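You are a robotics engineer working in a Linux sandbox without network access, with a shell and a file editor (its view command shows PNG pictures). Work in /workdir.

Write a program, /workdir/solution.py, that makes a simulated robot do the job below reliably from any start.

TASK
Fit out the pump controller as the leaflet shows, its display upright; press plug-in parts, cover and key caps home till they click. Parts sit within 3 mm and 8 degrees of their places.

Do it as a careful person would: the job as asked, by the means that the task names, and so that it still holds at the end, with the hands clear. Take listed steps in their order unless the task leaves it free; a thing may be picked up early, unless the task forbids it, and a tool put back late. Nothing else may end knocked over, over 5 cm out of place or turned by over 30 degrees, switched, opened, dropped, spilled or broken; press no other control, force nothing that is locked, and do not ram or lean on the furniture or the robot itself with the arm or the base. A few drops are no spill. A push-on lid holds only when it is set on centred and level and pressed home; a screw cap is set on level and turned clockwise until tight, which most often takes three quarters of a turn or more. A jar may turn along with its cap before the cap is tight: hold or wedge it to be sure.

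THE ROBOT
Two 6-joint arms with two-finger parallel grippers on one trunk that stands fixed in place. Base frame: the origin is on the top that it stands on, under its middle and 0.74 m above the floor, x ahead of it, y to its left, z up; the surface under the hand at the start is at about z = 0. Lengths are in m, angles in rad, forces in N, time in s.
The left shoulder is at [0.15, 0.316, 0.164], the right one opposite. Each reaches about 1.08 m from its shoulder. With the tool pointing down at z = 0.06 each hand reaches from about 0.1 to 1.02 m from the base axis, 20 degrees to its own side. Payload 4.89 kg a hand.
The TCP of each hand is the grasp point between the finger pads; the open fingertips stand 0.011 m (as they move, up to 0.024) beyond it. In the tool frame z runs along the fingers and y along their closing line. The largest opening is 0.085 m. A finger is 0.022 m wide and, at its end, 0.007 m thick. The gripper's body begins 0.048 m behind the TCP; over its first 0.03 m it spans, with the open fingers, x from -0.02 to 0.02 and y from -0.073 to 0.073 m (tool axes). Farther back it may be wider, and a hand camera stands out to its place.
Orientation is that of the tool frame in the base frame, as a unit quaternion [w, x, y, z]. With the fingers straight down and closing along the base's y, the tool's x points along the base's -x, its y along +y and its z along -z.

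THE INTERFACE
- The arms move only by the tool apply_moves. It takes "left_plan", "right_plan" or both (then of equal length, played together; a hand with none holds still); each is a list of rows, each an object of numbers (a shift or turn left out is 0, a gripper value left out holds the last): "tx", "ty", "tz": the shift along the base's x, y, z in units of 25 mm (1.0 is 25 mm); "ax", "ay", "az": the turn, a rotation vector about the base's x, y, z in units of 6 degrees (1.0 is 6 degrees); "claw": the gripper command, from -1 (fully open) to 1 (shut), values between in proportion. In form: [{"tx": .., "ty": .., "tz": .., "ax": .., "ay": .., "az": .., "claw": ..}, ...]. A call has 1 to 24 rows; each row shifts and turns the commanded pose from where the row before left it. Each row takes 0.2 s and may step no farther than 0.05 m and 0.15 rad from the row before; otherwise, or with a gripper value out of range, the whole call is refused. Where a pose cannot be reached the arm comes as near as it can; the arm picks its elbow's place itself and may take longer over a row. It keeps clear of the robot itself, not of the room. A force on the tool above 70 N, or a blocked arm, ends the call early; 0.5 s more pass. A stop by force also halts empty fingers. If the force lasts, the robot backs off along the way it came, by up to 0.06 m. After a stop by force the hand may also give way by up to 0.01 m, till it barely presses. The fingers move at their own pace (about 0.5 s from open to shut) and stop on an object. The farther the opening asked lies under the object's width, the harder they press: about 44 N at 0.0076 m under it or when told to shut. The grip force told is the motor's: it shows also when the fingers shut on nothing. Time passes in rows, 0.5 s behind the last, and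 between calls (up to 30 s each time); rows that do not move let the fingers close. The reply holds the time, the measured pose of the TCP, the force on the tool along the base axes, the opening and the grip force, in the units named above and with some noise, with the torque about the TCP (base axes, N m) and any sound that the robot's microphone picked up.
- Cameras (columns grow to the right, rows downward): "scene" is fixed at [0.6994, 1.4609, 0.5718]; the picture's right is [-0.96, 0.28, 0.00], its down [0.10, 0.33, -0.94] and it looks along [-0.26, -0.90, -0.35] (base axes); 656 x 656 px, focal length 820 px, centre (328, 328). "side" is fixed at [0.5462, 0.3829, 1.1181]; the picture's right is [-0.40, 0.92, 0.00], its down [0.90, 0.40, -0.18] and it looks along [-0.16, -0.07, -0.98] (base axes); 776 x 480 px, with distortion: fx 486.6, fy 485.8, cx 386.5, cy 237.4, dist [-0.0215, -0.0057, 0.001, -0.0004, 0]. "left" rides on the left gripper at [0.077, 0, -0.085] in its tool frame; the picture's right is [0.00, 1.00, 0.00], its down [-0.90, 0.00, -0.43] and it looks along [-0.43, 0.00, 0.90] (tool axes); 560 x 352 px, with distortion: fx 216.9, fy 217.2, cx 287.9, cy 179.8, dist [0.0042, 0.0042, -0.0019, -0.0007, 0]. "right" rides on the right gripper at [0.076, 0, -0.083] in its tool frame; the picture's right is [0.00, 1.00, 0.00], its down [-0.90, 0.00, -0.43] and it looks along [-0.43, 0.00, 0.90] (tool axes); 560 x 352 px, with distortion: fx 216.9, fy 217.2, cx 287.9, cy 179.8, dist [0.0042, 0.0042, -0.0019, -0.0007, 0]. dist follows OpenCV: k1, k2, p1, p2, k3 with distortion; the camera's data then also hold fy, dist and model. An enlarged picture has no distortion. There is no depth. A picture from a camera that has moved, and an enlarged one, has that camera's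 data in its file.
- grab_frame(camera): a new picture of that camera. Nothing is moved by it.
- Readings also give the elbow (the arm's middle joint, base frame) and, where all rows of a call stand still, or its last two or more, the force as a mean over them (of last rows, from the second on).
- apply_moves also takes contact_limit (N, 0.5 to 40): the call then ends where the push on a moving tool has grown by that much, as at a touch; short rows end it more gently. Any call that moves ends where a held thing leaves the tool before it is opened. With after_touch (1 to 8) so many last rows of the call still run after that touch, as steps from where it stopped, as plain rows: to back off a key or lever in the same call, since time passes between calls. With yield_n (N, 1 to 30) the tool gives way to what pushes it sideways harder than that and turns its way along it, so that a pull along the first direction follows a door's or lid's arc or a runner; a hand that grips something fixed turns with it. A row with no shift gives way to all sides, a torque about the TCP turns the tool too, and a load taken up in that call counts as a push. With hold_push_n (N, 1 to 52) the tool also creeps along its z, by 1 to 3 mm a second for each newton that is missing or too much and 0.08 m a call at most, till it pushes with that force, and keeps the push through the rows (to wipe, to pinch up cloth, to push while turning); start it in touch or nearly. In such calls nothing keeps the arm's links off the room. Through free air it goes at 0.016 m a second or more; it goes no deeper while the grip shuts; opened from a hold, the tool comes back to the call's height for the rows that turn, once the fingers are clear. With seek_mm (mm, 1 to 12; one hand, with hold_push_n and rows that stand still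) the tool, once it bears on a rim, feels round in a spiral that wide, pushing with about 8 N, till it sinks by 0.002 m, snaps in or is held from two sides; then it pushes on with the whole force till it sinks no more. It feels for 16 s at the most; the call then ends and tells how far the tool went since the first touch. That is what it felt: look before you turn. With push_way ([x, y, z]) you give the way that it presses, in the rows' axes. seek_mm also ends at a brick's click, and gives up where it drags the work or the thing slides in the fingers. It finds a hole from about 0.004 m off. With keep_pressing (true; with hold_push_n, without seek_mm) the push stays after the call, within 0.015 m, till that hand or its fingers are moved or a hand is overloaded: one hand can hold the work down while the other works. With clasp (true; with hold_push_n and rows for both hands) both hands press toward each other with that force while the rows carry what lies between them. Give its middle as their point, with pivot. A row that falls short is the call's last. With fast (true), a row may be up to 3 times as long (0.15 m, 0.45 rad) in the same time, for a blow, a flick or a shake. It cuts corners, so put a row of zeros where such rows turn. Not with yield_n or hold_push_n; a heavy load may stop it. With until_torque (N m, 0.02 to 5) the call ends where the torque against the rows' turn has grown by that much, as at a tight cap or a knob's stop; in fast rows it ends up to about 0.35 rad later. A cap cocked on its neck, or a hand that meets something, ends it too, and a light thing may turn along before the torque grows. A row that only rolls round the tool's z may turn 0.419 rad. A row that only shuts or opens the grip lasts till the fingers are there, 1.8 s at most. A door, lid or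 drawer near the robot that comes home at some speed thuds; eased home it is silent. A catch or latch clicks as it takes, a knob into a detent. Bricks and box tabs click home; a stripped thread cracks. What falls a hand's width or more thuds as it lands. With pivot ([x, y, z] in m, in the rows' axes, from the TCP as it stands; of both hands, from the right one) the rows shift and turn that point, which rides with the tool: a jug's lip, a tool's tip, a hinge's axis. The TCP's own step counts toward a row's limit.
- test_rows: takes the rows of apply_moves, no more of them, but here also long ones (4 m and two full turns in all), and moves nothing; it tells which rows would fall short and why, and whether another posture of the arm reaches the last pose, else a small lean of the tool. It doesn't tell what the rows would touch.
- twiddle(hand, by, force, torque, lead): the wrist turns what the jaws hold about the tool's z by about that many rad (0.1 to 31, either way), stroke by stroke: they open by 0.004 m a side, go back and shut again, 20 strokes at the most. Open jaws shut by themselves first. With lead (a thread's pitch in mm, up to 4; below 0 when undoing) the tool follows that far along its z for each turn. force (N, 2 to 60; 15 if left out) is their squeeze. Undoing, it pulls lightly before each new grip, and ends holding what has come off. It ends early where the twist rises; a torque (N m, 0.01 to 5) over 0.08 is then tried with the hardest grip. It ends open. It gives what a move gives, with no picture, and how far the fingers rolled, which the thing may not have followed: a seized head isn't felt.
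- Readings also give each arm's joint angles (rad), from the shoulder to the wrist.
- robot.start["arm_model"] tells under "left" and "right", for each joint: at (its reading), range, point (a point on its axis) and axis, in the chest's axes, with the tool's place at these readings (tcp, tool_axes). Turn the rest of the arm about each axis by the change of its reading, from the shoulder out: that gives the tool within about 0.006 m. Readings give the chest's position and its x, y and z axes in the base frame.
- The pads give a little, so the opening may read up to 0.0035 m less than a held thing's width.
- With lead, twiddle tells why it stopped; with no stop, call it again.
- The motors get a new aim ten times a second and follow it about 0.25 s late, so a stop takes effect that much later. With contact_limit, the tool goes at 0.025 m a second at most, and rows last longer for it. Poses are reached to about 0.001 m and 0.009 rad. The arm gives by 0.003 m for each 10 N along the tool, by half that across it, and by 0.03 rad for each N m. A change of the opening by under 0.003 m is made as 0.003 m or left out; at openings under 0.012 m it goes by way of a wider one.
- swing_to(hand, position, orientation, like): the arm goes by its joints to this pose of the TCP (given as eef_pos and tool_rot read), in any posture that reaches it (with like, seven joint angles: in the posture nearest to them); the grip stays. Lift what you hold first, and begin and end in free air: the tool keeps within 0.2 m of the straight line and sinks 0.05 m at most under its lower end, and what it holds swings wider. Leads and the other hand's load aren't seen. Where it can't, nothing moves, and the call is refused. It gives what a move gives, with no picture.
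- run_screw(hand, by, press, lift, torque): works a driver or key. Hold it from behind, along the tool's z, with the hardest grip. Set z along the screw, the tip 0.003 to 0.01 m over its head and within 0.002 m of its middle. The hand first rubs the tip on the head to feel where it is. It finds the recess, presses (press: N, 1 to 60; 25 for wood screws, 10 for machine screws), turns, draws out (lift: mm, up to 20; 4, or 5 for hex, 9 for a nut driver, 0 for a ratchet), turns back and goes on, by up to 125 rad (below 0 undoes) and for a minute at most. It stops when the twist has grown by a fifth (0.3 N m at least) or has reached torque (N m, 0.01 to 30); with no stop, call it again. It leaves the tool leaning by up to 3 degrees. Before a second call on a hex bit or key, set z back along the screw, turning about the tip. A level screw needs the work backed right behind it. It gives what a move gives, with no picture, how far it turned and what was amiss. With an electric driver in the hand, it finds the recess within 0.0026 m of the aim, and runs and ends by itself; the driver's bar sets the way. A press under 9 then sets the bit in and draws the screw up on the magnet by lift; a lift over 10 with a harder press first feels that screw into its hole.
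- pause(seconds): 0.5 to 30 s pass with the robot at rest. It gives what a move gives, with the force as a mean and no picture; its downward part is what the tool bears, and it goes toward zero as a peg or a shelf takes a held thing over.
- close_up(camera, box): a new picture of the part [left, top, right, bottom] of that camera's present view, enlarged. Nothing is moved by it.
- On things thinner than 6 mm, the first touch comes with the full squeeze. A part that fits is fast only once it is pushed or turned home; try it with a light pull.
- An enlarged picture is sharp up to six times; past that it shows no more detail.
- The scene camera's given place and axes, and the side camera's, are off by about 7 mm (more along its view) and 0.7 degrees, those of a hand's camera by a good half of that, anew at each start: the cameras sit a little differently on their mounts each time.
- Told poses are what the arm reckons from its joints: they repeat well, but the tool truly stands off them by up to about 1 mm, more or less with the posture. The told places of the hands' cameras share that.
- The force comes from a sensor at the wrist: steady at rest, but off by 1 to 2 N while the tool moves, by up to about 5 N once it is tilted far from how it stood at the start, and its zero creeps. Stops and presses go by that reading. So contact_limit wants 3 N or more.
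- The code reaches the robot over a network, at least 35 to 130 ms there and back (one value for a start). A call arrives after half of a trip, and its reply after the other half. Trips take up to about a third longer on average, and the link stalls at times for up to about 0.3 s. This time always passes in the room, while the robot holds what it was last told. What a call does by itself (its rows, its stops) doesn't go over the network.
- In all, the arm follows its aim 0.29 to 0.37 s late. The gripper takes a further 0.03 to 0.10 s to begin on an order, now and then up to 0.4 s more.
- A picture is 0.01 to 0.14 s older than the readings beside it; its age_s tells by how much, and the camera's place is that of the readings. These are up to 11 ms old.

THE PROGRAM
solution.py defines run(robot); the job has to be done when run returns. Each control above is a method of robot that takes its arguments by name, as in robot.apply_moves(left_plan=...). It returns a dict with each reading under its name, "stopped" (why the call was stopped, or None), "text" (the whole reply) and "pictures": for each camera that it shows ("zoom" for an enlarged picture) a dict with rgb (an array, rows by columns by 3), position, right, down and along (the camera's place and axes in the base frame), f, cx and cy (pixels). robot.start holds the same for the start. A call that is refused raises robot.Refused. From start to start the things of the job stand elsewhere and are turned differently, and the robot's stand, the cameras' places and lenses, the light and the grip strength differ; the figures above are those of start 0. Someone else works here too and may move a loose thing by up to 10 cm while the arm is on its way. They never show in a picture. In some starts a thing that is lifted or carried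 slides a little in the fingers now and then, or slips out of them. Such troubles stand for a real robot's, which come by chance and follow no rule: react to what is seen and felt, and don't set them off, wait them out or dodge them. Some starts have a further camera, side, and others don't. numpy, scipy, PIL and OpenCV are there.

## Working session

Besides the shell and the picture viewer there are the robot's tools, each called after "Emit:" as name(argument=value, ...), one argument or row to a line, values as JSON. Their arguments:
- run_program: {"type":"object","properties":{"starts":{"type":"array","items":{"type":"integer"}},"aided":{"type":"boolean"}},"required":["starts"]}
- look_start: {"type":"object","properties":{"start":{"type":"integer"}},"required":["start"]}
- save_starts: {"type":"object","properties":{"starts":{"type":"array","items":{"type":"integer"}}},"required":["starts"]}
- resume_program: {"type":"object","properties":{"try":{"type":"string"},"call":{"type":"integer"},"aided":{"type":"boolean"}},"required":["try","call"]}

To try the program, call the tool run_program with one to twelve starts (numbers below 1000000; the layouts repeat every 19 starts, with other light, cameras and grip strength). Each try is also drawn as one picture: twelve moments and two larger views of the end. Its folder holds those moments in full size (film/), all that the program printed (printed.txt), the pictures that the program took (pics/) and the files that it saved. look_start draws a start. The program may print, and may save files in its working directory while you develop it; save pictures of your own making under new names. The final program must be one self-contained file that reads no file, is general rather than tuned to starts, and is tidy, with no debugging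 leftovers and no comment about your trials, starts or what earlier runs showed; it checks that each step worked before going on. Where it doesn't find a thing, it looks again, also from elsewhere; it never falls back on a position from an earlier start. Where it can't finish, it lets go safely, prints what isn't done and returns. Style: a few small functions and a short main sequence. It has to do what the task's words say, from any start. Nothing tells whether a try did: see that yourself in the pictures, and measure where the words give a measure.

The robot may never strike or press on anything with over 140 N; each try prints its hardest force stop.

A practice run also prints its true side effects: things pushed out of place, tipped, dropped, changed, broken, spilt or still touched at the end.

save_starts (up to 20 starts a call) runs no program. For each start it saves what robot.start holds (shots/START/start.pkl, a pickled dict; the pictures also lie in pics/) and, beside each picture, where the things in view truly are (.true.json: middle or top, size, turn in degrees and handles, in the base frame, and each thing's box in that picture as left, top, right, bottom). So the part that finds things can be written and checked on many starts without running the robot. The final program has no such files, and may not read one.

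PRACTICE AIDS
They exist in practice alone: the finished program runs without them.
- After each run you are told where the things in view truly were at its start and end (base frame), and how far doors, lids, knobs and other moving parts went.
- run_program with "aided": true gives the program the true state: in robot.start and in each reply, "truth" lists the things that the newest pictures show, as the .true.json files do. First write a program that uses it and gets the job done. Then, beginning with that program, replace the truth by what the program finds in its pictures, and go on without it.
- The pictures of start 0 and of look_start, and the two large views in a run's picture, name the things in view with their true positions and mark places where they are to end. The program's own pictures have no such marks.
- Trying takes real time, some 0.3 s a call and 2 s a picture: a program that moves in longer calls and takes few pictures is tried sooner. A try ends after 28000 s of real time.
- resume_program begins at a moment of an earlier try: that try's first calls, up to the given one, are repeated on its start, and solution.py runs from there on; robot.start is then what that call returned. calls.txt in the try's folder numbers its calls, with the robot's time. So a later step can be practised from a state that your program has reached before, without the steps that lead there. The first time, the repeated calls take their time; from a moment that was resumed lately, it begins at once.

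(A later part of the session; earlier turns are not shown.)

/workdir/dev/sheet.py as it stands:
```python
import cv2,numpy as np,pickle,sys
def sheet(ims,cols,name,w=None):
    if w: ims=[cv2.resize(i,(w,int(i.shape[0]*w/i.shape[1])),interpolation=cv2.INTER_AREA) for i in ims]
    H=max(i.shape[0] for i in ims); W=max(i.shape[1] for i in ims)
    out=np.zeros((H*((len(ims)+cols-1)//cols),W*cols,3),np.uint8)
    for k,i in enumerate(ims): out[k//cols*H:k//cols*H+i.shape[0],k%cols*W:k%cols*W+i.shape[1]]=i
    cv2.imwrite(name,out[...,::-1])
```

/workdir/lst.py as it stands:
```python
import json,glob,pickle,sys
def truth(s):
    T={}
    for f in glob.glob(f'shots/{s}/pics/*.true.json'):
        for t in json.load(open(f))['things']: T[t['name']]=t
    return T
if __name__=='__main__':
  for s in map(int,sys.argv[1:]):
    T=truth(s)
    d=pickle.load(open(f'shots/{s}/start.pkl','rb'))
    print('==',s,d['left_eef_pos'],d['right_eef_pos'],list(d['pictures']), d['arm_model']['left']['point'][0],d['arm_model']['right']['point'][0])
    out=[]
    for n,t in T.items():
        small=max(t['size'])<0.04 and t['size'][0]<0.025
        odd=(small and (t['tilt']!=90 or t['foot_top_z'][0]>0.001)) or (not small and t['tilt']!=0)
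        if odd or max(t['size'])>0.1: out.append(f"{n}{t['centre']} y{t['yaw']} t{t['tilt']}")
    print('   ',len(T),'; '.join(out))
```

```bash
cd /workdir && cat src/f_job.py
```

```text
# ---------------------------------------------------------------- choosing grips and places

BACK = 45  # how far behind its grip the hand stops for a last look
LIFT = 25
SHOVE = 45  # how far a part is pushed to get it out of a tight place
STEEPEST = 56  # how far the hand may lean
LEANS = (10, 0, -10, 20, -20, 28, -28, 35, -35, 44, -44)  # from halfway between a part's two upward ways

Grip = namedtuple("Grip", "hand width opening")  # hand: the tool's pose in the part's frame
Plan = namedtuple("Plan", "grip goal")  # goal: the part's seated pose in the housing, its rest on the bench, or a shift


def grip_at(tips, closing, pointing, width, gap):
    axes = np.column_stack([np.cross(closing, pointing), closing, pointing])
    return Grip(frame(tips - fingertip(width) * pointing, axes), width, width + gap)


def top_grips(part, pose, gap):
    """The grips by which the part is pressed in, if it stands on its foot."""
    return [grip_at(part.hold * Z, heading[:3, 0], -Z, part.jaw, gap) for heading in part.turns if pose[2, 2] > 0.9]


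def side_grips(part, pose, rest, gap, aside):
    """The grips by which the part can be taken at that pose and put down in that rest, the least leaning first."""
    shape, ups, rests = part.shape, np.array([pose[2, :3], rest[2, :3]]), (part.nearest_rest(pose), rest)
    across = [heading[:3, 1] for heading in part.turns[:len(part.turns) // 2]] if part.is_round else [Y, X]
    for lean, closing, side in product(LEANS, across + [Z], (1, -1)):
        width = shape.size[0] if part.is_round and closing[2] == 0 else shape.size @ np.abs(closing)
        down = -ups.sum(0) + closing * (ups.sum(0) @ closing)
        if np.abs(ups @ closing).max() > 0.15 or norm(down) < 1 or width + gap > OPEN:
            continue
        pointing = turn(side * closing, lean)[:3, :3] @ unit(down)
        tips = shape.middle + 5 * pointing + aside * np.cross(closing, pointing)
        for up, each in zip(ups, rests):
            tips = tips + up * max(2 + 11 * norm(np.cross(up, pointing)) - place(each, tips)[2], 0)
        grip = grip_at(tips, side * closing, pointing, width, gap)
        if all(-tool[2, 2] > np.cos(np.radians(STEEPEST)) and place(tool, CAMERA_BODY)[2] > 33 for tool in rests @ grip.hand):
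            yield grip


def onward_rests(part, pose):
    """The rests that are a quarter turn nearer to standing on its foot."""
    return part.rests[:1] if pose[2, 2] > -0.7 else part.lying


def hand_room(bench, arm, part, tool, width, opening):
    """The least gap round the hand: open on its way to that pose along the fingers, and shut to the width from there up."""
    way_in = [tool @ shift(z=-distance) for distance in np.linspace(0, BACK, 4)]
    way_up = [shift(z=height) @ tool for height in (0, LIFT / 2, LIFT)]
    return min(arm.room(way_in, opening, bench.known(part)).min(), arm.room(way_up, width, bench.known(part)).min())


def choose(bench, arm, part, plans):
    """The first of the plans whose grip the arm can get to; untried grips with room to spare come first."""
    rated, barred = [], []
    for plan in plans:
        tool = part.pose @ plan.grip.hand
        tries = sum(is_near(tool, tried, 15, 25) for tried in part.tried)
        if tries < 2 and (room := hand_room(bench, arm, part, tool, plan.grip.width, plan.grip.opening)) > 0:
            rated.append((tries, -min(room // 1, 3), tool, plan))
    for *_, tool, plan in sorted(rated, key=itemgetter(0, 1)):
        if len(barred) < 10 and not any(is_near(tool, other, 15, 15) for other in barred):
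            if all(bench.way(arm, goal, plan.grip.opening) for goal in (tool @ shift(z=-BACK), shift(z=LIFT) @ tool)):
                return plan
            barred.append(tool)
    return None


def is_handy(bench, part, pose):
    """Whether the fitting arm could go on with the part if it lay at that pose, with room to spare."""
    arm = bench.arms[0]
    home = arm.stance(arm.bearing(bench.housing.centre()), 420, 200)
    grips = top_grips(part, pose, 25) or (
        grip for rest in onward_rests(part, pose) for grip in side_grips(part, pose, rest, 25, 0))
    for grip in grips:
        tool, room = pose @ grip.hand, partial(arm.room, opening=grip.opening, obstacles=bench.known(part))
        nearby = [frame(aside) @ tool for aside in ring(Z, 8, 4)]
        if (room(nearby).min() > 0 and hand_room(bench, arm, part, tool, grip.width, grip.opening) > 0
                and arm.crossing(home, tool @ shift(z=-BACK), room)):
            return True
    return False


def wrist_strain(arm, tool):
    return abs(arm.rolls(tool[None])[0]) / 180


def seating_plan(bench, arm, part):
    """A grip from above and the seated pose to go with it, with the most room for the fingers at the seat."""
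    @cache
    def room_at_seat(heading):
        tool = bench.housing.pose @ part.seat @ turn(Z, heading) @ top_grips(part, part.seat, 0)[0].hand
        return min(np.floor(hand_room(bench, arm, part, tool, part.jaw, part.jaw + 5)), 3) - wrist_strain(arm, tool)

    rated = []
    for grip in top_grips(part, part.pose, 12) + top_grips(part, part.pose, 5):
        rooms = [(room_at_seat(round(heading_of(twin @ grip.hand @ turn(Z, 90))) % 360), twin) for twin in part.twins]
        room, twin = max(rooms, key=itemgetter(0))
        rated.append((room + grip.opening / 100 - wrist_strain(arm, part.pose @ grip.hand), room, Plan(grip, part.seat @ twin)))
    return choose(bench, arm, part, [plan for _, room, plan in sorted(rated, key=itemgetter(0), reverse=True) if room > -2])


def carrying_plan(bench, arm, part):
    """A grip and the rest in which the part is put down with it; nearer to upright if that can be."""
    for rests in (onward_rests(part, part.pose), [part.nearest_rest(part.pose)], part.lying):
        plans = []
        for (gap, aside), rest in product([(12, 0), (5, 0), (5, 5), (5, -5), (5, 8), (5, -8)], rests):
            grips = top_grips(part, part.pose, gap) if rest[2, 2] > 0.9 and not aside else []
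            plans += [Plan(grip, rest) for grip in (*grips, *side_grips(part, part.pose, rest, gap, aside))]
        if plan := choose(bench, arm, part, plans):
            return plan
    return None


def shoves(bench, arm, part, heading):
    """The plans by which the shut fingertips can push the part along that heading."""
    ahead = frame(part.centre()) @ turn(Z, heading)
    rear, _, bottom = place(inv(ahead) @ part.pose, part.shape.skin(4)).min(0)
    push = frame(SHOVE * ahead[:3, 0])
    for lean, roll, aside in product((0, 15, -15, 30, -30), (0, 90, 180, 270), (0, 0.4, -0.4, 0.8, -0.8)):
        hand = turn(Z, roll) @ turn(Y, lean) @ DOWN @ shift(z=-fingertip(0))
        skin = place(hand, gripper_skin(0))
        floor = skin[:, 2].min() - 3
        front = skin[skin[:, 2] < floor - 2 * bottom, 0].max()
        tool = ahead @ shift(rear - front - 3, aside * (11 if roll % 180 else 7), bottom - floor) @ hand
        if arm.room(line(tool, push @ tool, 12), 0, bench.known(part)).min() > 0:
            yield Plan(Grip(inv(part.pose) @ tool, 0, 0), push)


def shoving_plan(bench, arm, part):
    """A push that takes the part into more room and against nothing."""
    skin, gaps = place(part.pose, part.shape.skin(4)), {}
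    for heading in range(0, 360, 15):
        moved = skin + np.outer(np.arange(0, 3 * SHOVE, SHOVE / 9), turn(Z, heading)[:3, 0])[:, None]
        gaps[heading] = np.min([thing.distance(moved) for thing in bench.known(part)], axis=(0, 2))
    usable = [heading for heading, gap in gaps.items() if gap[:10].min() > min(gap[0], 1) - 1.5]
    for heading in sorted(usable, key=lambda heading: -np.minimum(np.maximum.accumulate(gaps[heading]), 25).sum()):
        if plan := choose(bench, arm, part, shoves(bench, arm, part, heading)):
            return plan
    return None


def free_spots(bench, arm, part):
    """Places on bare mat within the fitting arm's reach; the roomiest, nearest and not beyond the housing first."""
    centre, here = bench.housing.centre() * (1, 1, 0), part.centre() * (1, 1, 0)
    spots = np.array([spot for radius in range(130, 400, 30) for spot in ring(centre, radius, 36)])
    gaps = np.min([thing.distance(spots + 5 * Z) for thing in bench.obstacles(arm, part)], axis=0)
    gaps -= norm(part.shape.size) / 2
    reach = norm((spots - bench.arms[0].base)[:, :2], axis=1)
    is_beyond = bench.housing.distance(np.linspace(here, spots, 15) + 15 * Z).min(0) < 0
    costs = norm(spots - centre, axis=1) + norm(spots - here, axis=1) / 2 - 3 * np.minimum(gaps, 60) + 150 * is_beyond
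    costs += np.random.default_rng().uniform(0, 30, len(spots))
    usable = (gaps > 20) & (reach > 330) & (reach < 720) & (spots[:, 0] > 100)
    return spots[usable][np.argsort(costs[usable])][:60]


def free_places(bench, arm, part, rest):
    """Poses in that rest at which the held part can be put down and taken further."""
    for spot in free_spots(bench, arm, part):
        poses = [frame(spot) @ turn(Z, heading) @ rest for heading in range(0, 360, 30)]
        for pose in sorted(poses, key=lambda pose: wrist_strain(arm, pose @ inv(arm.held))):
            tool = shift(z=2) @ pose @ inv(arm.held)
            if hand_room(bench, arm, part, tool, arm.opening, arm.opening + 30) > 0 and is_handy(bench, part, pose):
                yield pose


# ---------------------------------------------------------------- handling parts

def last_look(bench, arm, part):
    """Correct the part's pose from where the hand is, unless it is hidden from there."""
    view = bench.look(arm, part.centre(), part.span)
    if view.share_in_view(part.shape, part.pose) > 0.4:
        seen = fit([view], part.shape, part.pose, RESTING / (3, 3, 1, 1, 1, 2), 3)
        part.pose = oriented([view], part, seen)
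        if part.pose is not seen or agreement(view, part.shape, seen, 0.15) < 0.6:
            raise Mishap("it does not lie as expected")


def reach_for(bench, arm, part, grip):
    """Stop just behind the grip for a last look, then feel the fingers into place."""
    if not bench.go(arm, part.pose @ grip.hand @ shift(z=-BACK)):
        raise Mishap("there is no clear way to it")
    arm.grip(grip.opening)
    last_look(bench, arm, part)
    tool = part.pose @ grip.hand
    part.tried.append(tool)
    arm.follow([tool @ shift(z=10 - BACK)])
    if arm.feel(tool, 5):
        raise Mishap("the fingers met something")


def shove(bench, arm, part, plan):
    """Push the part gently along the bench."""
    reach_for(bench, arm, part, plan.grip)
    start = arm.aim
    arm.feel(plan.goal @ start, 6)
    part.pose = arm.pose @ inv(start) @ part.pose
    arm.follow([line(arm.pose, start, 5)[0], arm.pose @ shift(z=-BACK)])


def take(bench, arm, part, grip):
    """Close the fingers on the part and lift it."""
    reach_for(bench, arm, part, grip)
    arm.grip(0)
    if abs(arm.opening - grip.width) > 3.5:
        arm.grip(grip.opening)
        raise Mishap("the fingers missed it")
    arm.part, arm.held = part, inv(arm.pose) @ part.pose
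    arm.held[1, 3] -= place(arm.held, part.shape.middle)[1]
    arm.follow([shift(z=LIFT) @ arm.pose])


def check_hold(bench, arm, part):
    """See how far the part has sunk or swung in the fingers; tells whether it was seen there."""
    if arm.opening < 4:
        raise Mishap("it has slipped out")
    view = bench.look(arm, place(arm.pose @ arm.held, part.shape.middle), part.span)
    part.pose, tips, found = arm.pose @ arm.held, arm.pose @ shift(z=fingertip(arm.opening) - 4), []
    for sunk, swung in product((0, 5, -5, -10), (0, 12, -12)):
        guess = shift(z=-sunk) @ tips @ turn(Y, swung) @ inv(tips) @ part.pose
        pose = fit([view], part.shape, guess, HELD * (1, 1, 1, 1 if swung else 0.03, 1, 1), 3, view.pose[:3, :3])
        doubt = 0.02 * norm(place(pose, part.shape.middle) - place(guess, part.shape.middle)) + 0.06 * bool(sunk) + 0.1 * bool(swung)
        found.append((pose, agreement(view, part.shape, pose, 0.1) - doubt))
    pose, score = max(found, key=score_of)
    if score > 0.6:
        part.pose, arm.held = pose, inv(arm.pose) @ pose
    return score > 0.6


def let_go(arm, part, gap):
    part.pose, arm.held = arm.pose @ arm.held, None
    arm.grip(arm.opening + gap)
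    arm.follow([arm.pose @ shift(z=-BACK)])


def put_down(bench, arm, part, rest):
    """Set the held part down by feel on a free place, or else where it was taken."""
    for pose in chain(islice(free_places(bench, arm, part, rest), 40), [part.tried[-1] @ arm.held]):
        if bench.go(arm, shift(z=LIFT) @ pose @ inv(arm.held), part):
            break
    else:
        raise Mishap("there is no room to put it down")
    check_hold(bench, arm, part)
    tool = pose @ inv(arm.held)
    arm.follow([shift(z=LIFT - 5) @ tool])
    if arm.feel(shift(z=9) @ tool, 4) or not arm.feel(shift(z=-14) @ tool, 3, pace=1):
        raise Mishap("it did not come down on the mat")
    let_go(arm, part, 12)


def measure_housing(bench, arm):
    """Bring the housing's pose up to date, since it has play in its jig."""
    mark = bench.landmark()
    view = bench.look(arm, mark.centre(), 170)
    bench.put_housing(fit([view], mark.shape, mark.pose, np.array([1, 1, 0.3, 0.1, 0.1, 0.5]), 2) @ inv(mark.seat))


def entry_height(bench, part, seat):
    """How far over its seat the part is clear of the housing and all that is in it."""
    skin = place(bench.housing.pose @ seat, part.shape.skin(part.shape.size.max() / 15))
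    return next(rise for rise in range(100)
                if min(thing.distance(skin + rise * Z).min() for thing in bench.known(part)) > 0.5)


def standing_proud(bench, arm, part, seat):
    """How far the picture shows the part over its seat; None if it is not in its socket."""
    measure_housing(bench, arm)
    part.pose = bench.housing.pose @ seat
    view = bench.look(arm, part.centre(), part.span)
    poses = [fit([view], part.shape, shift(z=rise) @ part.pose, np.array([0.15, 0.15, 3, 0.5, 0.5, 0.5]), 2) for rise in (0, 4, 8)]
    pose = max(poses, key=lambda pose: agreement(view, part.shape, pose, 0.1))
    return pose[2, 3] - seat[2, 3] if agreement(view, part.shape, pose, 0.1) > 0.6 else None


def line_up(bench, arm, part, seat):
    """Bring the held part to just over the mouth of its seat; gives the tool's pose for the part seated."""
    entry = entry_height(bench, part, seat)
    if not bench.go(arm, shift(z=entry + 14) @ bench.housing.pose @ seat @ inv(arm.held), part):
        raise Mishap("there is no clear way to its seat")
    is_seen = check_hold(bench, arm, part)
    if not is_seen or arm.held[2, 2] > -0.99 or fingertip(arm.opening) - place(arm.held, part.shape.high * Z)[2] < 3:
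        raise Mishap("it has slid in the fingers")
    measure_housing(bench, arm)
    tool = bench.housing.pose @ seat @ inv(arm.held)
    for rise in (6, 2):
        arm.follow([shift(z=entry + rise) @ tool])
    return tool


def push_in(bench, arm, part, seat):
    """Feel the held part into its seat and press; tells whether it clicked."""
    for _ in range(3):
        arm.feel(line_up(bench, arm, part, seat), 5, pace=2)
        if arm.heard_click or arm.press(33 if part.clicks else 10, seek_mm=3):
            return True
        if check_hold(bench, arm, part) and part.pose[2, 3] < seat[2, 3] + 2:
            return False
        arm.follow([shift(z=LIFT) @ arm.pose])
    raise Mishap("it does not go into its seat")


def press_on_top(bench, arm, part):
    """Press the part down with the shut fingertips."""
    arm.grip(0)
    top = frame(place(part.pose, part.shape.high * Z) + fingertip(0) * Z, arm.pose[:3, :3])
    arm.follow([shift(z=10) @ top])
    arm.feel(shift(z=-4) @ top, 5, pace=2)
    arm.press(45)
    arm.follow([shift(z=20) @ top])


def press_in(bench, arm, part, seat):
    """Press the held part home, let go, and see that it sits there."""
    has_clicked = push_in(bench, arm, part, seat)
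    let_go(arm, part, 5)
    if part.clicks and not has_clicked:
        press_on_top(bench, arm, part)
    proud = standing_proud(bench, arm, part, seat)
    if not has_clicked and (proud is None or proud > 2):
        raise Mishap("it is not home")
    part.is_fitted = True


# ---------------------------------------------------------------- the job

def find(bench, part):
    """Measure where the part is; if it is not where it was, search near there, then everywhere with both hands."""
    fitter, centre = bench.arms[0], bench.housing.centre()
    last = centre if part.pose is None else part.centre()
    make_way(bench, fitter)
    if part.pose is not None and locate(bench, fitter, part):
        return
    alike = [other for other in bench.parts if not other.is_fitted and set(other.colours) & set(part.colours)]
    for arm, things, spot, stops in [(fitter, [part], last, 4)] + [(arm, alike, centre, 16) for arm in bench.arms]:
        for thing in things:
            thing.pose = None
        make_way(bench, arm)
        look_for(bench, arm, things, spot, stops, anywhere=True)
        if part.pose is not None:
            return make_way(bench, fitter)
    raise Mishap("it is nowhere to be seen")


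def carry(bench, arm, part, plan):
    take(bench, arm, part, plan.grip)
    put_down(bench, arm, part, plan.goal)


def move_over(bench, part):
    """Put the part on a free place, upright if that can be, or else push it into more room; tells whether a hand could."""
    for (planner, action), arm in product([(carrying_plan, carry), (shoving_plan, shove)], bench.arms):
        make_way(bench, arm)
        if (arm is bench.arms[0] or locate(bench, arm, part)) and (plan := planner(bench, arm, part)):
            action(bench, arm, part, plan)
            return True
    return False


def move_neighbour(bench, part):
    """Take away a loose part that hems this one in."""
    loose = [other for other in bench.known(part) if other in bench.parts and not other.is_fitted]
    for gap, other in sorted(((other.distance(part.centre()[None])[0], other) for other in loose), key=itemgetter(0)):
        if gap < 60:
            find(bench, other)
            if move_over(bench, other):
                return
    raise Mishap("neither hand can get at it")


def free_hands(bench):
    """After a mishap: back off, and put down what is still held."""
    for arm in bench.arms:
        if arm.held is not None and arm.opening < 4:
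            arm.part.pose, arm.held = arm.pose @ arm.held, None
        if arm.held is None and arm.pose[2, 3] < 130:
            arm.follow([arm.pose @ shift(z=-BACK)])
        elif arm.held is not None:
            arm.follow([shift(z=LIFT) @ arm.pose])
            check_hold(bench, arm, arm.part)
            put_down(bench, arm, arm.part, arm.part.nearest_rest(arm.part.pose))
    make_way(bench, bench.arms[0])


def fit_part(bench, part):
    arm = bench.arms[0]
    for _ in range(6):
        find(bench, part)
        if plan := seating_plan(bench, arm, part):
            take(bench, arm, part, plan.grip)
            return press_in(bench, arm, part, plan.goal)
        if not move_over(bench, part):
            move_neighbour(bench, part)
    raise Mishap("it cannot be taken from above")


def persist(bench, part, tries=10):
    """Fit the part, beginning afresh after each mishap, and looking round again when they keep coming."""
    for count in range(tries):
        try:
            if count:
                free_hands(bench)
            if count % 3 == 2:
                find_parts(bench, bench.arms[0])
            return fit_part(bench, part)
        except Mishap as mishap:
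            print(f"{part.name}: {mishap}")
    free_hands(bench)
    raise Mishap(f"the {part.name} could not be fitted")


def withdraw(bench):
    """Let go of whatever is still held and take both hands clear."""
    for arm in bench.arms:
        with suppress(Mishap):
            if arm.held is not None:
                arm.feel(shift(z=-arm.pose[2, 3]) @ arm.pose, 4)
                arm.grip(arm.opening + 12)
            arm.follow([raised(arm.pose, 150)])


def run(robot):
    bench = Bench(robot)
    try:
        survey(bench)
        for part in bench.parts:
            persist(bench, part)
    except Mishap as mishap:
        print(f"Stopped: {mishap}. Not done: {', '.join(part.name for part in bench.parts if not part.is_fitted)}.")
    withdraw(bench)
```

```bash
cd /workdir && ls runs/024_start106 | head -30 && cat src/z_dev.py && cat dev/lg.sh && grep -n "" runs/024_start106/log.txt | cut -c1-170 | tail -120 | head -70
```

```text
calls.txt
d0001.jpg
d0002.jpg
d0003.jpg
d0004.jpg
d0005.jpg
d0006.jpg
d0007.jpg
d0008.jpg
d0009.jpg
d0010.jpg
d0011.jpg
d0012.jpg
d0013.jpg
d0014.jpg
d0015.jpg
d0016.jpg
d0017.jpg
d0018.jpg
d0019.jpg
d0020.jpg
d0021.jpg
d0022.jpg
d0023.jpg
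d0024.jpg
d0025.jpg
d0026.jpg
d0027.jpg
d0028.jpg
d0029.jpg
# ---- development hooks (not part of the final program)
import pickle as _pk, time as _time, traceback as _tb
_N=[0]; _T=[0]; _B=[None]; _CALLS=[0]
def log(*a):
    with open('log.txt','a') as f: print(f'[{_T[0]:.0f}|{_CALLS[0]}]',*a,file=f)
def _p(pose):
    if pose is None: return None
    up=pose[2,:3]; k=np.abs(up).argmax(); h=pose[:3,0] if k==2 else pose[:3,2]
    return f"({pose[0,3]:.1f},{pose[1,3]:.1f},{pose[2,3]:.1f}) {'+-'[int(up[k]<0)]}{'xyz'[k]} off={np.degrees(np.arccos(min(1,abs(up[k])))):.1f} yaw={np.degrees(np.arctan2(h[1],h[0])):.1f}"
def _d(a,b):
    m,s=step_between(a,b); return f"{m.round(1).tolist()} {s.round(1).tolist()}"
def draw(view,shape,pose,text):
    im=np.clip(view.rgb,0,255).astype(np.uint8).copy()
    if pose is not None:
        tol=0.4+0.8*view.pixel_size(place(pose,shape.middle)); pts,_,off=match_edges(view,shape,pose,2*tol)
        for (u,v),o in zip(view.pixels(pts),off): cv2.circle(im,(int(round(u)),int(round(v))),1,(255,0,255) if abs(o)<tol else (255,255,0),-1)
    _N[0]+=1; cv2.putText(im,f'{_N[0]} {text}',(4,20),0,0.6,(255,0,0),2); cv2.imwrite(f'd{_N[0]:04d}.jpg',im[...,::-1]); return f'#{_N[0]}'
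_V=[]
def _wrap(name,after,owner=None):
    f=getattr(owner,name) if owner else globals()[name]
    def g(*a,**k):
        pre=dict(t=_time.process_time(),held=[getattr(x,'held',None) for x in a if isinstance(x,Arm)],pose=[x.pose for x in a if isinstance(x,Part)],housing=_B[0] and _B[0].housing.pose,nv=len(_V))
        try: r=f(*a,**k)
        except Mishap as e:
            if not getattr(e,'told',0): e.told=1; log('MISHAP in',name,e)
            if name=='take': after(pre,None,*a,**k)
            raise
        after(pre,r,*a,**k); return r
    setattr(owner,name,g) if owner else globals().__setitem__(name,g)
def _look(pre,v,bench,arm,point=None,span=None):
    _B[0]=bench; _V.append(v)
    if len(_V)>8: _V[-9]=None
    if point is None: log('wide',draw(v,None,None,'wide'),arm.side,_p(arm.pose))
_wrap('look',_look,Bench)
def _dump(tag,views,**k):
    def one(v):
        return dict(rgb=cv2.imencode('.png',np.clip(v.rgb+.5,0,255).astype(np.uint8))[1],told=v.told,mount=v.camera.mount,mat=v.camera.mat,focal=v.focal,principal=v.principal,grain=v.grain,
                    blinds=[(np.column_stack([s.centres,s.halves,s.is_round]),p,next((t.name for t in _B[0].things if t.shape is s),None)) for s,p in v.blinds])
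    _pk.dump(dict(views=[one(v) for v in views],**k),open(f'v{_N[0]:04d}_{tag}.pkl','wb'))
_REC=[]
_wrap('recognise',lambda pre,r,view,thing,*a:_REC.append((r[1],thing,r[0])))
def _identify(pre,r,bench,arm,things,*a):
    R=sorted(_REC[-len(things):],key=lambda x:-x[0]); s,t,p=R[0]
    log('identify',draw(_V[-1],t.shape,p,f'{t.name} {s:.2f}'),'OK' if s>SURE else 'no',[(x[1].name,round(float(x[0]),2)) for x in R],_p(p),f"{_time.process_time()-pre['t']:.1f}s")
_wrap('identify',_identify)
def _locate(pre,r,bench,arm,part):
    V=[v for v in _V[pre['nv']:] if v]
    log('locate',part.name,arm.side,r,[draw(v,part.shape,part.pose,'locate '+part.name) for v in V],[round(float(likeness(v,part,part.pose)),2) for v in V],_p(part.pose),'moved',_d(pre['pose'][0],part.pose))
    _dump('locate',V,name=part.name,guess=pre['pose'][0],pose=part.pose)
_wrap('locate',_locate)
_wrap('calibrate',lambda pre,r,bench,arm:log('mount',arm.side,_d(np.eye(4),arm.camera.mount),'housing',_p(bench.housing.pose),[round(float(x[0]),2) for x in _REC[-8:]]))
def _take(pre,r,bench,arm,part,grip):
    if len(_V)>pre['nv']: log('take',part.name,arm.side,draw(_V[-1],part.shape,part.pose,'take '+part.name),f'a={agreement(_V[-1],part.shape,part.pose,0.15):.2f}','seen',_d(pre['pose'][0],part.pose),f'width {arm.opening:.1f}/{grip.width:.0f}/{grip.opening:.0f}','tool',_p(arm.pose),'held',None if arm.held is None else _d(inv(grip.hand),arm.held))
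_wrap('take',_take)
def _hold(pre,r,bench,arm,part):
    c=frame(part.shape.middle)
    log('hold',r,draw(_V[-1],part.shape,part.pose,'hold '+part.name),f'a={agreement(_V[-1],part.shape,part.pose,0.1):.2f}','slid',_d(pre['held'][0]@c,arm.held@c),f'w={arm.opening:.1f}')
    _dump('hold',_V[-1:],name=part.name,tool=arm.pose,held=pre['held'][0],now=arm.held,opening=arm.opening)
_wrap('check_hold',_hold)
_wrap('put_down',lambda pre,r,bench,arm,part,rest:log('put',part.name,_p(part.pose)))
_wrap('measure_housing',lambda pre,r,bench,arm:log('housing',draw(_V[-1],bench.landmark().shape,bench.landmark().pose,'housing'),_d(pre['housing'],bench.housing.pose)))
_wrap('standing_proud',lambda pre,r,bench,arm,part,seat:log('proud',draw(_V[-1],part.shape,part.pose,'seated '+part.name),r,f'a={agreement(_V[-1],part.shape,part.pose,0.1):.2f}',_dump('proud',_V[-1:],name=part.name,pose=part.pose,housing=bench.housing.pose) or ''))
_wrap('shove',lambda pre,r,bench,arm,part,plan:log('shove',part.name,arm.side,plan.goal[:2,3].round(),'tool',_p(arm.pose),'went',_d(pre['pose'][0],part.pose)))
for _n in ('seating_plan','carrying_plan','shoving_plan'): _wrap(_n,lambda pre,r,bench,arm,part,_n=_n:log(_n,part.name,arm.side,r is not None,f"{_time.process_time()-pre['t']:.1f}s") if r is None or _time.process_time()-pre['t']>2 else None)
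_R=[None]
_wrap('read',lambda pre,r,arm,reply:_R.__setitem__(0,reply),Arm)
def _send(pre,r,arm,rows,**o):
    if not rows: return
    R=_R[0]; _T[0]=R['t']
    if r or R.get('heard') or 'hold_push_n' in o:
        rel=''
        if arm.held is not None and _B[0]: rel='part in housing '+_p(inv(_B[0].housing.pose)@arm.pose@arm.held)
        log('  send',o,'stopped:',r and r[30:75],'heard:',R.get('heard'),'F',R[arm.side+'_ft_force'],rel,[v for k,v in R.items() if 'went' in k or 'seek' in k])
_wrap('send',_send,Arm)
_wrap('accepts',lambda pre,r,arm,poses:r or log('REFUSED',arm.side,_p(poses[-1])),Arm)
class _Counting:
    def __init__(s,r): s._r=r
    def __getattr__(s,n):
        f=getattr(s._r,n)
        if n not in ('apply_moves','close_up','test_rows','pause'): return f
        def g(**k): _CALLS[0]+=1; return f(**k)
        return g
_wrap('persist',lambda pre,r,bench,part,*a:(log('DONE',part.name,f'cpu {_time.process_time():.0f}'),_pk.dump(dict(poses={t.name:t.pose for t in bench.things},fitted=[p.name for p in bench.parts if p.is_fitted],cams=[(a.side,a.camera.mount,a.camera.mat) for a in bench.arms]),open(f'state{_CALLS[0]}.pkl','wb'))))
_wrap('survey',lambda pre,r,bench:(log('SURVEY missing',[t.name for t in bench.things if t.pose is None]),_pk.dump({t.name:t.pose for t in bench.things},open('poses.pkl','wb'))))
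_run=run
def run(robot):
    try: _run(_Counting(robot))
    except Exception: log(_tb.format_exc()); raise
    finally: print('end',_T[0],_CALLS[0],round(_time.process_time()))
#!/bin/bash
# lg.sh RUN START from to  : log without survey noise
grep -v -E 'identify.* no |^\S+ wide' runs/$(printf %03d $1)_start$2/log.txt | sed -n '/SURVEY/,$p' | sed -n "${3:-1},${4:-60}p" | cut -c1-${5:-230}
1:[12|11] wide #1 left (402.9,530.9,399.9) -z off=0.2 yaw=-161.9
2:[12|12] identify #2 no [('housing', 0.3)] (587.4,373.6,2.3) +z off=0.1 yaw=135.4 0.5s
3:[12|13] identify #3 no [('housing', 0.22)] (330.4,968.8,2.5) +z off=0.1 yaw=136.8 0.4s
4:[12|14] identify #4 OK [('housing', 0.93)] (409.9,231.3,4.5) +z off=0.1 yaw=-134.8 0.4s
5:[65|47] wide #5 right (408.0,230.0,92.6) -z off=0.3 yaw=2.1
6:[65|47] mount right [-4.9, 4.2, 6.9] [-0.1, -0.1, -0.2] housing (406.7,230.0,0.0) +z off=0.0 yaw=-134.9 [0.96, 0.96, 0.99, 1.0, 1.0, 1.0, 0.99, 0.98]
7:[122|81] wide #6 left (405.5,229.4,90.8) -z off=0.2 yaw=31.3
8:[122|81] mount left [1.3, -3.9, 2.3] [0.0, -0.2, 0.3] housing (406.7,229.8,0.0) +z off=0.0 yaw=-135.1 [0.98, 0.96, 0.98, 0.97, 0.96, 0.99, 0.99, 0.94]
9:[125|84] wide #7 left (405.3,229.5,299.6) -z off=0.2 yaw=31.3
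10:[125|85] identify #8 no [('leaflet', 0.6)] (612.9,159.1,0.1) +z off=29.0 yaw=-133.6 0.2s
11:[125|86] identify #9 no [('leaflet', 0.04)] (170.1,485.5,-0.0) +z off=29.0 yaw=-151.4 0.1s
12:[125|87] identify #10 no [('black holder', 0.35)] (517.4,339.1,-0.0) +z off=0.0 yaw=46.6 0.3s
13:[125|88] identify #11 no [('grey holder', 0.46)] (353.2,-89.4,-0.0) +z off=0.0 yaw=-51.9 0.2s
14:[125|89] identify #12 no [('grey holder', 0.29)] (38.9,577.8,0.0) +z off=0.0 yaw=-135.3 0.3s
15:[125|90] identify #13 no [('grey holder', 0.32)] (547.9,26.7,0.0) +z off=0.0 yaw=-135.0 0.3s
16:[125|91] identify #14 no [('grey holder', 0.47)] (573.0,-128.1,0.0) +z off=0.0 yaw=109.8 0.3s
17:[131|94] wide #15 left (405.0,229.5,299.2) -z off=0.3 yaw=121.3
18:[131|95] identify #16 no [('leaflet', 0.33)] (646.9,183.1,-0.0) +z off=29.0 yaw=-143.2 0.2s
19:[131|96] identify #17 OK [('black holder', 1.0)] (565.4,389.0,0.0) +z off=0.0 yaw=-135.0 0.3s
20:[131|97] identify #18 OK [('grey holder', 0.99)] (211.7,91.8,0.0) +z off=0.1 yaw=-135.0 0.3s
21:[136|100] wide #19 left (404.7,229.4,299.6) -z off=0.2 yaw=-148.8
22:[140|103] wide #20 left (405.8,228.5,299.2) -z off=0.3 yaw=-58.7
23:[140|104] identify #21 no [('leaflet', 0.26)] (281.1,301.5,0.0) +z off=29.0 yaw=-165.9 0.2s
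24:[150|108] wide #22 left (636.0,228.8,298.6) -z off=0.2 yaw=42.1
25:[150|109] identify #23 no [('leaflet', 0.65)] (619.6,159.7,0.3) +z off=29.1 yaw=-136.4 0.2s
26:[153|112] wide #24 left (520.8,427.8,298.0) -z off=0.1 yaw=61.2
27:[153|113] identify #25 no [('leaflet', 0.55)] (619.1,162.9,0.0) +z off=29.0 yaw=-139.2 0.1s
28:[156|116] wide #26 left (358.4,430.6,298.1) -z off=0.1 yaw=62.4
29:[156|117] identify #27 OK [('leaflet', 0.79)] (618.8,154.6,0.1) +z off=29.0 yaw=-134.9 0.2s
30:[160|120] wide #28 left (405.1,229.0,298.2) -z off=0.3 yaw=31.7
31:[160|121] identify #29 no [('cover', 0.34)] (61.3,579.7,0.0) +z off=0.0 yaw=44.9 0.3s
32:[160|122] identify #30 OK [('cover', 0.98)] (352.5,-78.5,-0.0) +z off=0.1 yaw=128.0 0.4s
33:[160|123] identify #31 no [('capacitor', 0.64), ('black relay', 0.5), ('black key cap', 0.43), ('display', 0.35)] (207.2,232.6,14.0) +x off=0.0 yaw=7.8 1.5s
34:[160|124] identify #32 OK [('display', 1.0), ('black relay', 0.68), ('capacitor', 0.53), ('black key cap', 0.52)] (474.7,116.7,-0.0) +z off=0.0 yaw=-157.1 1.6s
35:[160|125] identify #33 OK [('capacitor', 0.94), ('grey plug', 0.48), ('black relay', 0.47), ('black key cap', 0.41), ('white key cap', 0.41)] (241.7,237.6,0.0) +z off=
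36:[160|126] identify #34 OK [('black key cap', 0.9), ('black relay', 0.42)] (379.2,31.5,6.0) +x off=0.0 yaw=48.0 0.7s
37:[160|127] identify #35 no [('black relay', 0.11)] (99.6,590.1,7.0) +x off=0.0 yaw=44.0 0.3s
38:[160|128] identify #36 no [('black relay', 0.1)] (58.5,608.9,0.0) +z off=0.0 yaw=48.1 0.3s
39:[160|129] identify #37 no [('black relay', 0.42)] (428.9,60.7,7.0) +x off=0.0 yaw=50.2 0.5s
40:[160|130] identify #38 OK [('orange plug', 0.99)] (369.6,352.7,7.0) +x off=0.0 yaw=58.1 0.4s
41:[160|131] identify #39 OK [('blue relay', 0.96)] (575.9,191.0,6.5) +x off=0.0 yaw=-114.5 0.4s
42:[160|132] identify #40 OK [('white key cap', 0.94), ('grey plug', 0.62)] (162.6,270.4,6.0) +x off=0.0 yaw=-156.1 0.9s
43:[160|133] identify #41 OK [('grey plug', 0.93)] (454.1,66.4,7.0) +x off=0.0 yaw=140.4 0.5s
44:[160|134] identify #42 OK [('yellow key cap', 0.89), ('yellow fuse', 0.6)] (351.9,66.0,6.0) +x off=0.0 yaw=151.6 0.7s
45:[160|135] identify #43 OK [('yellow fuse', 0.99)] (455.3,437.8,6.0) +x off=0.0 yaw=-11.7 0.5s
46:[160|136] identify #44 OK [('flow module', 0.99)] (576.7,223.0,6.0) +x off=0.0 yaw=72.4 0.5s
47:[179|140] wide #45 left (407.3,230.1,300.5) -z off=0.3 yaw=121.2
48:[179|141] identify #46 OK [('black relay', 0.89)] (719.3,357.1,7.0) +x off=0.0 yaw=103.9 0.4s
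49:[179|142] identify #47 OK [('red key cap', 0.94), ('red fuse', 0.59)] (122.1,156.9,6.0) +x off=0.0 yaw=78.0 0.9s
50:[184|145] wide #48 left (408.3,230.7,300.8) -z off=0.3 yaw=-148.6
51:[184|146] identify #49 OK [('green plug', 0.91)] (546.8,563.4,7.0) +x off=0.0 yaw=-141.1 0.5s
52:[189|149] wide #50 left (408.3,230.7,300.9) -z off=0.5 yaw=-58.6
53:[189|150] identify #51 OK [('red fuse', 0.94)] (584.5,552.9,6.0) +x off=0.0 yaw=-31.3 0.4s
54:[189|150] SURVEY missing []
55:[198|157] locate grey plug left True ['#52', '#53'] [0.81, 0.83] (454.4,65.6,7.0) +x off=0.0 yaw=139.1 moved [0.3, -0.7, 0.0] [0.0, -0.0, -1.2]
56:[198|157] seating_plan grey plug left False 0.0s
57:[198|159] carrying_plan grey plug left True 4.2s
58:[216|168] take grey plug left #54 a=0.93 seen [-0.3, 0.0, -0.0] [-0.0, -0.0, 0.6] width 28.9/29/41 tool (448.7,79.3,52.5) -z off=9.3 yaw=-129.4 held [1.9, 0.0, 0.9] [-
59:[229|174] hold True #55 a=1.00 slid [-0.4, 0.1, -0.2] [-0.1, -0.0, 0.1] w=28.9
60:[234|177]   send {'contact_limit': 3} stopped:  the force on the tool changed by as much as  heard: None F [-0.3, -0.3, 0.8] part in housing (81.5,120.5,6.6) +x off=0.
61:[236|179] put grey plug (433.9,86.9,6.6) +x off=0.3 yaw=-90.2
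62:[244|186] locate grey plug left True ['#56', '#57'] [0.75, 0.54] (434.4,86.8,7.0) +x off=0.0 yaw=-88.1 moved [0.5, -0.2, 0.4] [0.3, -0.0, 2.0]
63:[244|186] seating_plan grey plug left False 0.0s
64:[262|198] take grey plug left #58 a=1.00 seen [-0.1, 0.1, -0.0] [0.0, 0.0, -2.0] width 14.0/14/19 tool (434.1,56.8,53.6) -z off=34.6 yaw=-90.0 held [-0.3, 0.0, 0.1] [-
65:[270|201]   send {'contact_limit': 6} stopped: the force on the tool changed by as much as w heard: None F [0.8, -0.3, 3.5] part in housing (-14.1,160.0,29.9) +z off=0
66:[270|201] MISHAP in put_down stopped in row 2 (left hand): the force on the tool changed by as much as was asked; the commanded pose now lies on the row's line, as far
67:[272|203] hold True #59 a=1.00 slid [0.2, 0.0, 0.1] [0.0, -0.0, 0.0] w=14.0
68:[276|206]   send {'contact_limit': 6} stopped: the force on the tool changed by as much as w heard: None F [1.8, -0.6, 4.1] part in housing (-14.6,159.1,30.2) +z off=0
69:[276|206] MISHAP in put_down stopped in row 2 (left hand): the force on the tool changed by as much as was asked; the commanded pose now lies on the row's line, as far
70:[278|208] hold True #60 a=0.98 slid [0.0, -0.0, 0.0] [-0.0, -0.0, 0.0] w=14.0
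```

```bash
cd /workdir && cat dev/show.py; python3 dev/show.py 24 106:28,32,52,53,54,55,56,57,58,59,60,65 ; ls runs/024_start106 | grep -v '^d0' | head -40; python3 - <<'E'
import sys; sys.path.insert(0,'.')
from lst import truth
import json
print(truth(11))
E
```

```text
import sys,glob,cv2,os
sys.path.insert(0,os.path.dirname(__file__))
from sheet import sheet
# show.py RUN start:ids start:ids ... [cN]
ims=[]; cols=4
for arg in sys.argv[2:]:
    if arg[0]=='c': cols=int(arg[1:]); continue
    s,l=arg.split(':'); run=f'/workdir/runs/{int(sys.argv[1]):03d}_start{s}'; ids=[]
    for a in l.split(','):
        if '-' in a: x,y=map(int,a.split('-')); ids+=range(x,y+1)
        else: ids.append(int(a))
    ims+=[cv2.imread(f)[...,::-1] for i in ids for f in glob.glob(f'{run}/d{i:04d}.jpg')]
sheet(ims,cols,'/workdir/v/a.jpg',min(560,1500//cols))
calls.txt
film
film.png
log.txt
pics
poses.pkl
printed.txt
solution.py
v0053_locate.pkl
v0055_hold.pkl
v0057_locate.pkl
v0059_hold.pkl
v0060_hold.pkl
v0061_hold.pkl
v0062_hold.pkl
v0063_hold.pkl
v0064_hold.pkl
v0065_hold.pkl
v0066_hold.pkl
v0067_hold.pkl
v0068_hold.pkl
{'white capacitor': {'name': 'white capacitor', 'centre': [0.242, 0.237, 0.028], 'size': [0.028, 0.028, 0.055], 'yaw': 112.0, 'tilt': 0, 'foot_top_z': [0.0, 0.055]}, 'green terminal plug': {'name': 'green terminal plug', 'centre': [0.535, 0.553, 0.007], 'size': [0.014, 0.024, 0.029], 'yaw': 38.0, 'tilt': 90, 'foot_top_z': [0.0, 0.014], 'box': [273, 101, 292, 121]}, 'orange terminal plug': {'name': 'orange terminal plug', 'centre': [0.377, 0.364, 0.007], 'size': [0.014, 0.019, 0.029], 'yaw': -122.0, 'tilt': 90, 'foot_top_z': [0.0, 0.014], 'box': [144, -2, 170, 14]}, 'grey terminal plug': {'name': 'grey terminal plug', 'centre': [0.443, 0.075, 0.007], 'size': [0.014, 0.014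, 0.029], 'yaw': -40.0, 'tilt': 90, 'foot_top_z': [0.0, 0.014], 'box': [-8, 42, -3, 55]}, 'black relay': {'name': 'black relay', 'centre': [0.714, 0.374, 0.007], 'size': [0.014, 0.029, 0.033], 'yaw': -76.0, 'tilt': 90, 'foot_top_z': [0.0, 0.014], 'box': [192, 188, 212, 204]}, 'purple flow module': {'name': 'purple flow module', 'centre': [0.58, 0.235, 0.006], 'size': [0.012, 0.016, 0.027], 'yaw': -107.0, 'tilt': 90, 'foot_top_z': [0.0, 0.012], 'box': [109, 130, 127, 142]}, 'blue relay': {'name': 'blue relay', 'centre': [0.57, 0.179, 0.007], 'size': [0.013, 0.021, 0.027], 'yaw': 66.0, 'tilt': 90, 'foot_top_z': [0.0, 0.013], 'box': [74, 121, 94, 137]}, 'red fuse': {'name': 'red fuse', 'centre': [0.595, 0.546, 0.006], 'size': [0.022, 0.012, 0.025], 'yaw': 59.0, 'tilt': 90, 'foot_top_z': [0.0, 0.012], 'box': [272, 136, 287, 152]}, 'yellow fuse': {'name': 'yellow fuse', 'centre': [0.467, 0.434, 0.006], 'size': [0.018, 0.012, 0.025], 'yaw': 78.0, 'tilt': 90, 'foot_top_z': [0.0, 0.012], 'box': [205, 60, 219, 78]}, 'display module': {'name': 'display module', 'centre': [0.475, 0.116, 0.017], 'size': [0.05, 0.03, 0.033], 'yaw': 113.0, 'tilt': 0, 'foot_top_z': [0.0, 0.033], 'box': [-7, 53, 40, 88]}, 'controller cover': {'name': 'controller cover', 'centre': [0.353, -0.08, 0.027], 'size': [0.176, 0.116, 0.053], 'yaw': 128.0, 'tilt': 0, 'foot_top_z': [0.0, 0.053]}, 'red key cap': {'name': 'red key cap', 'centre': [0.125, 0.169, 0.006], 'size': [0.012, 0.012, 0.026], 'yaw': -101.0, 'tilt': 90, 'foot_top_z': [0.0, 0.012]}, 'yellow key cap': {'name': 'yellow key cap', 'centre': [0.341, 0.072, 0.006], 'size': [0.012, 0.012, 0.026], 'yaw': -27.0, 'tilt': 90, 'foot_top_z': [0.0, 0.012]}, 'white key cap': {'name': 'white key cap', 'centre': [0.151, 0.264, 0.006], 'size': [0.012, 0.012, 0.026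], 'yaw': 24.0, 'tilt': 90, 'foot_top_z': [0.0, 0.012]}, 'black key cap': {'name': 'black key cap', 'centre': [0.388, 0.041, 0.006], 'size': [0.012, 0.012, 0.026], 'yaw': -132.0, 'tilt': 90, 'foot_top_z': [0.0, 0.012]}, 'controller leaflet': {'name': 'controller leaflet', 'centre': [0.685, 0.093, 0.133], 'size': [0.42, 0.193, 0.265], 'yaw': -135.0, 'tilt': 0, 'foot_top_z': [0.0, 0.265], 'box': [-8, 90, 178, 364]}}
```

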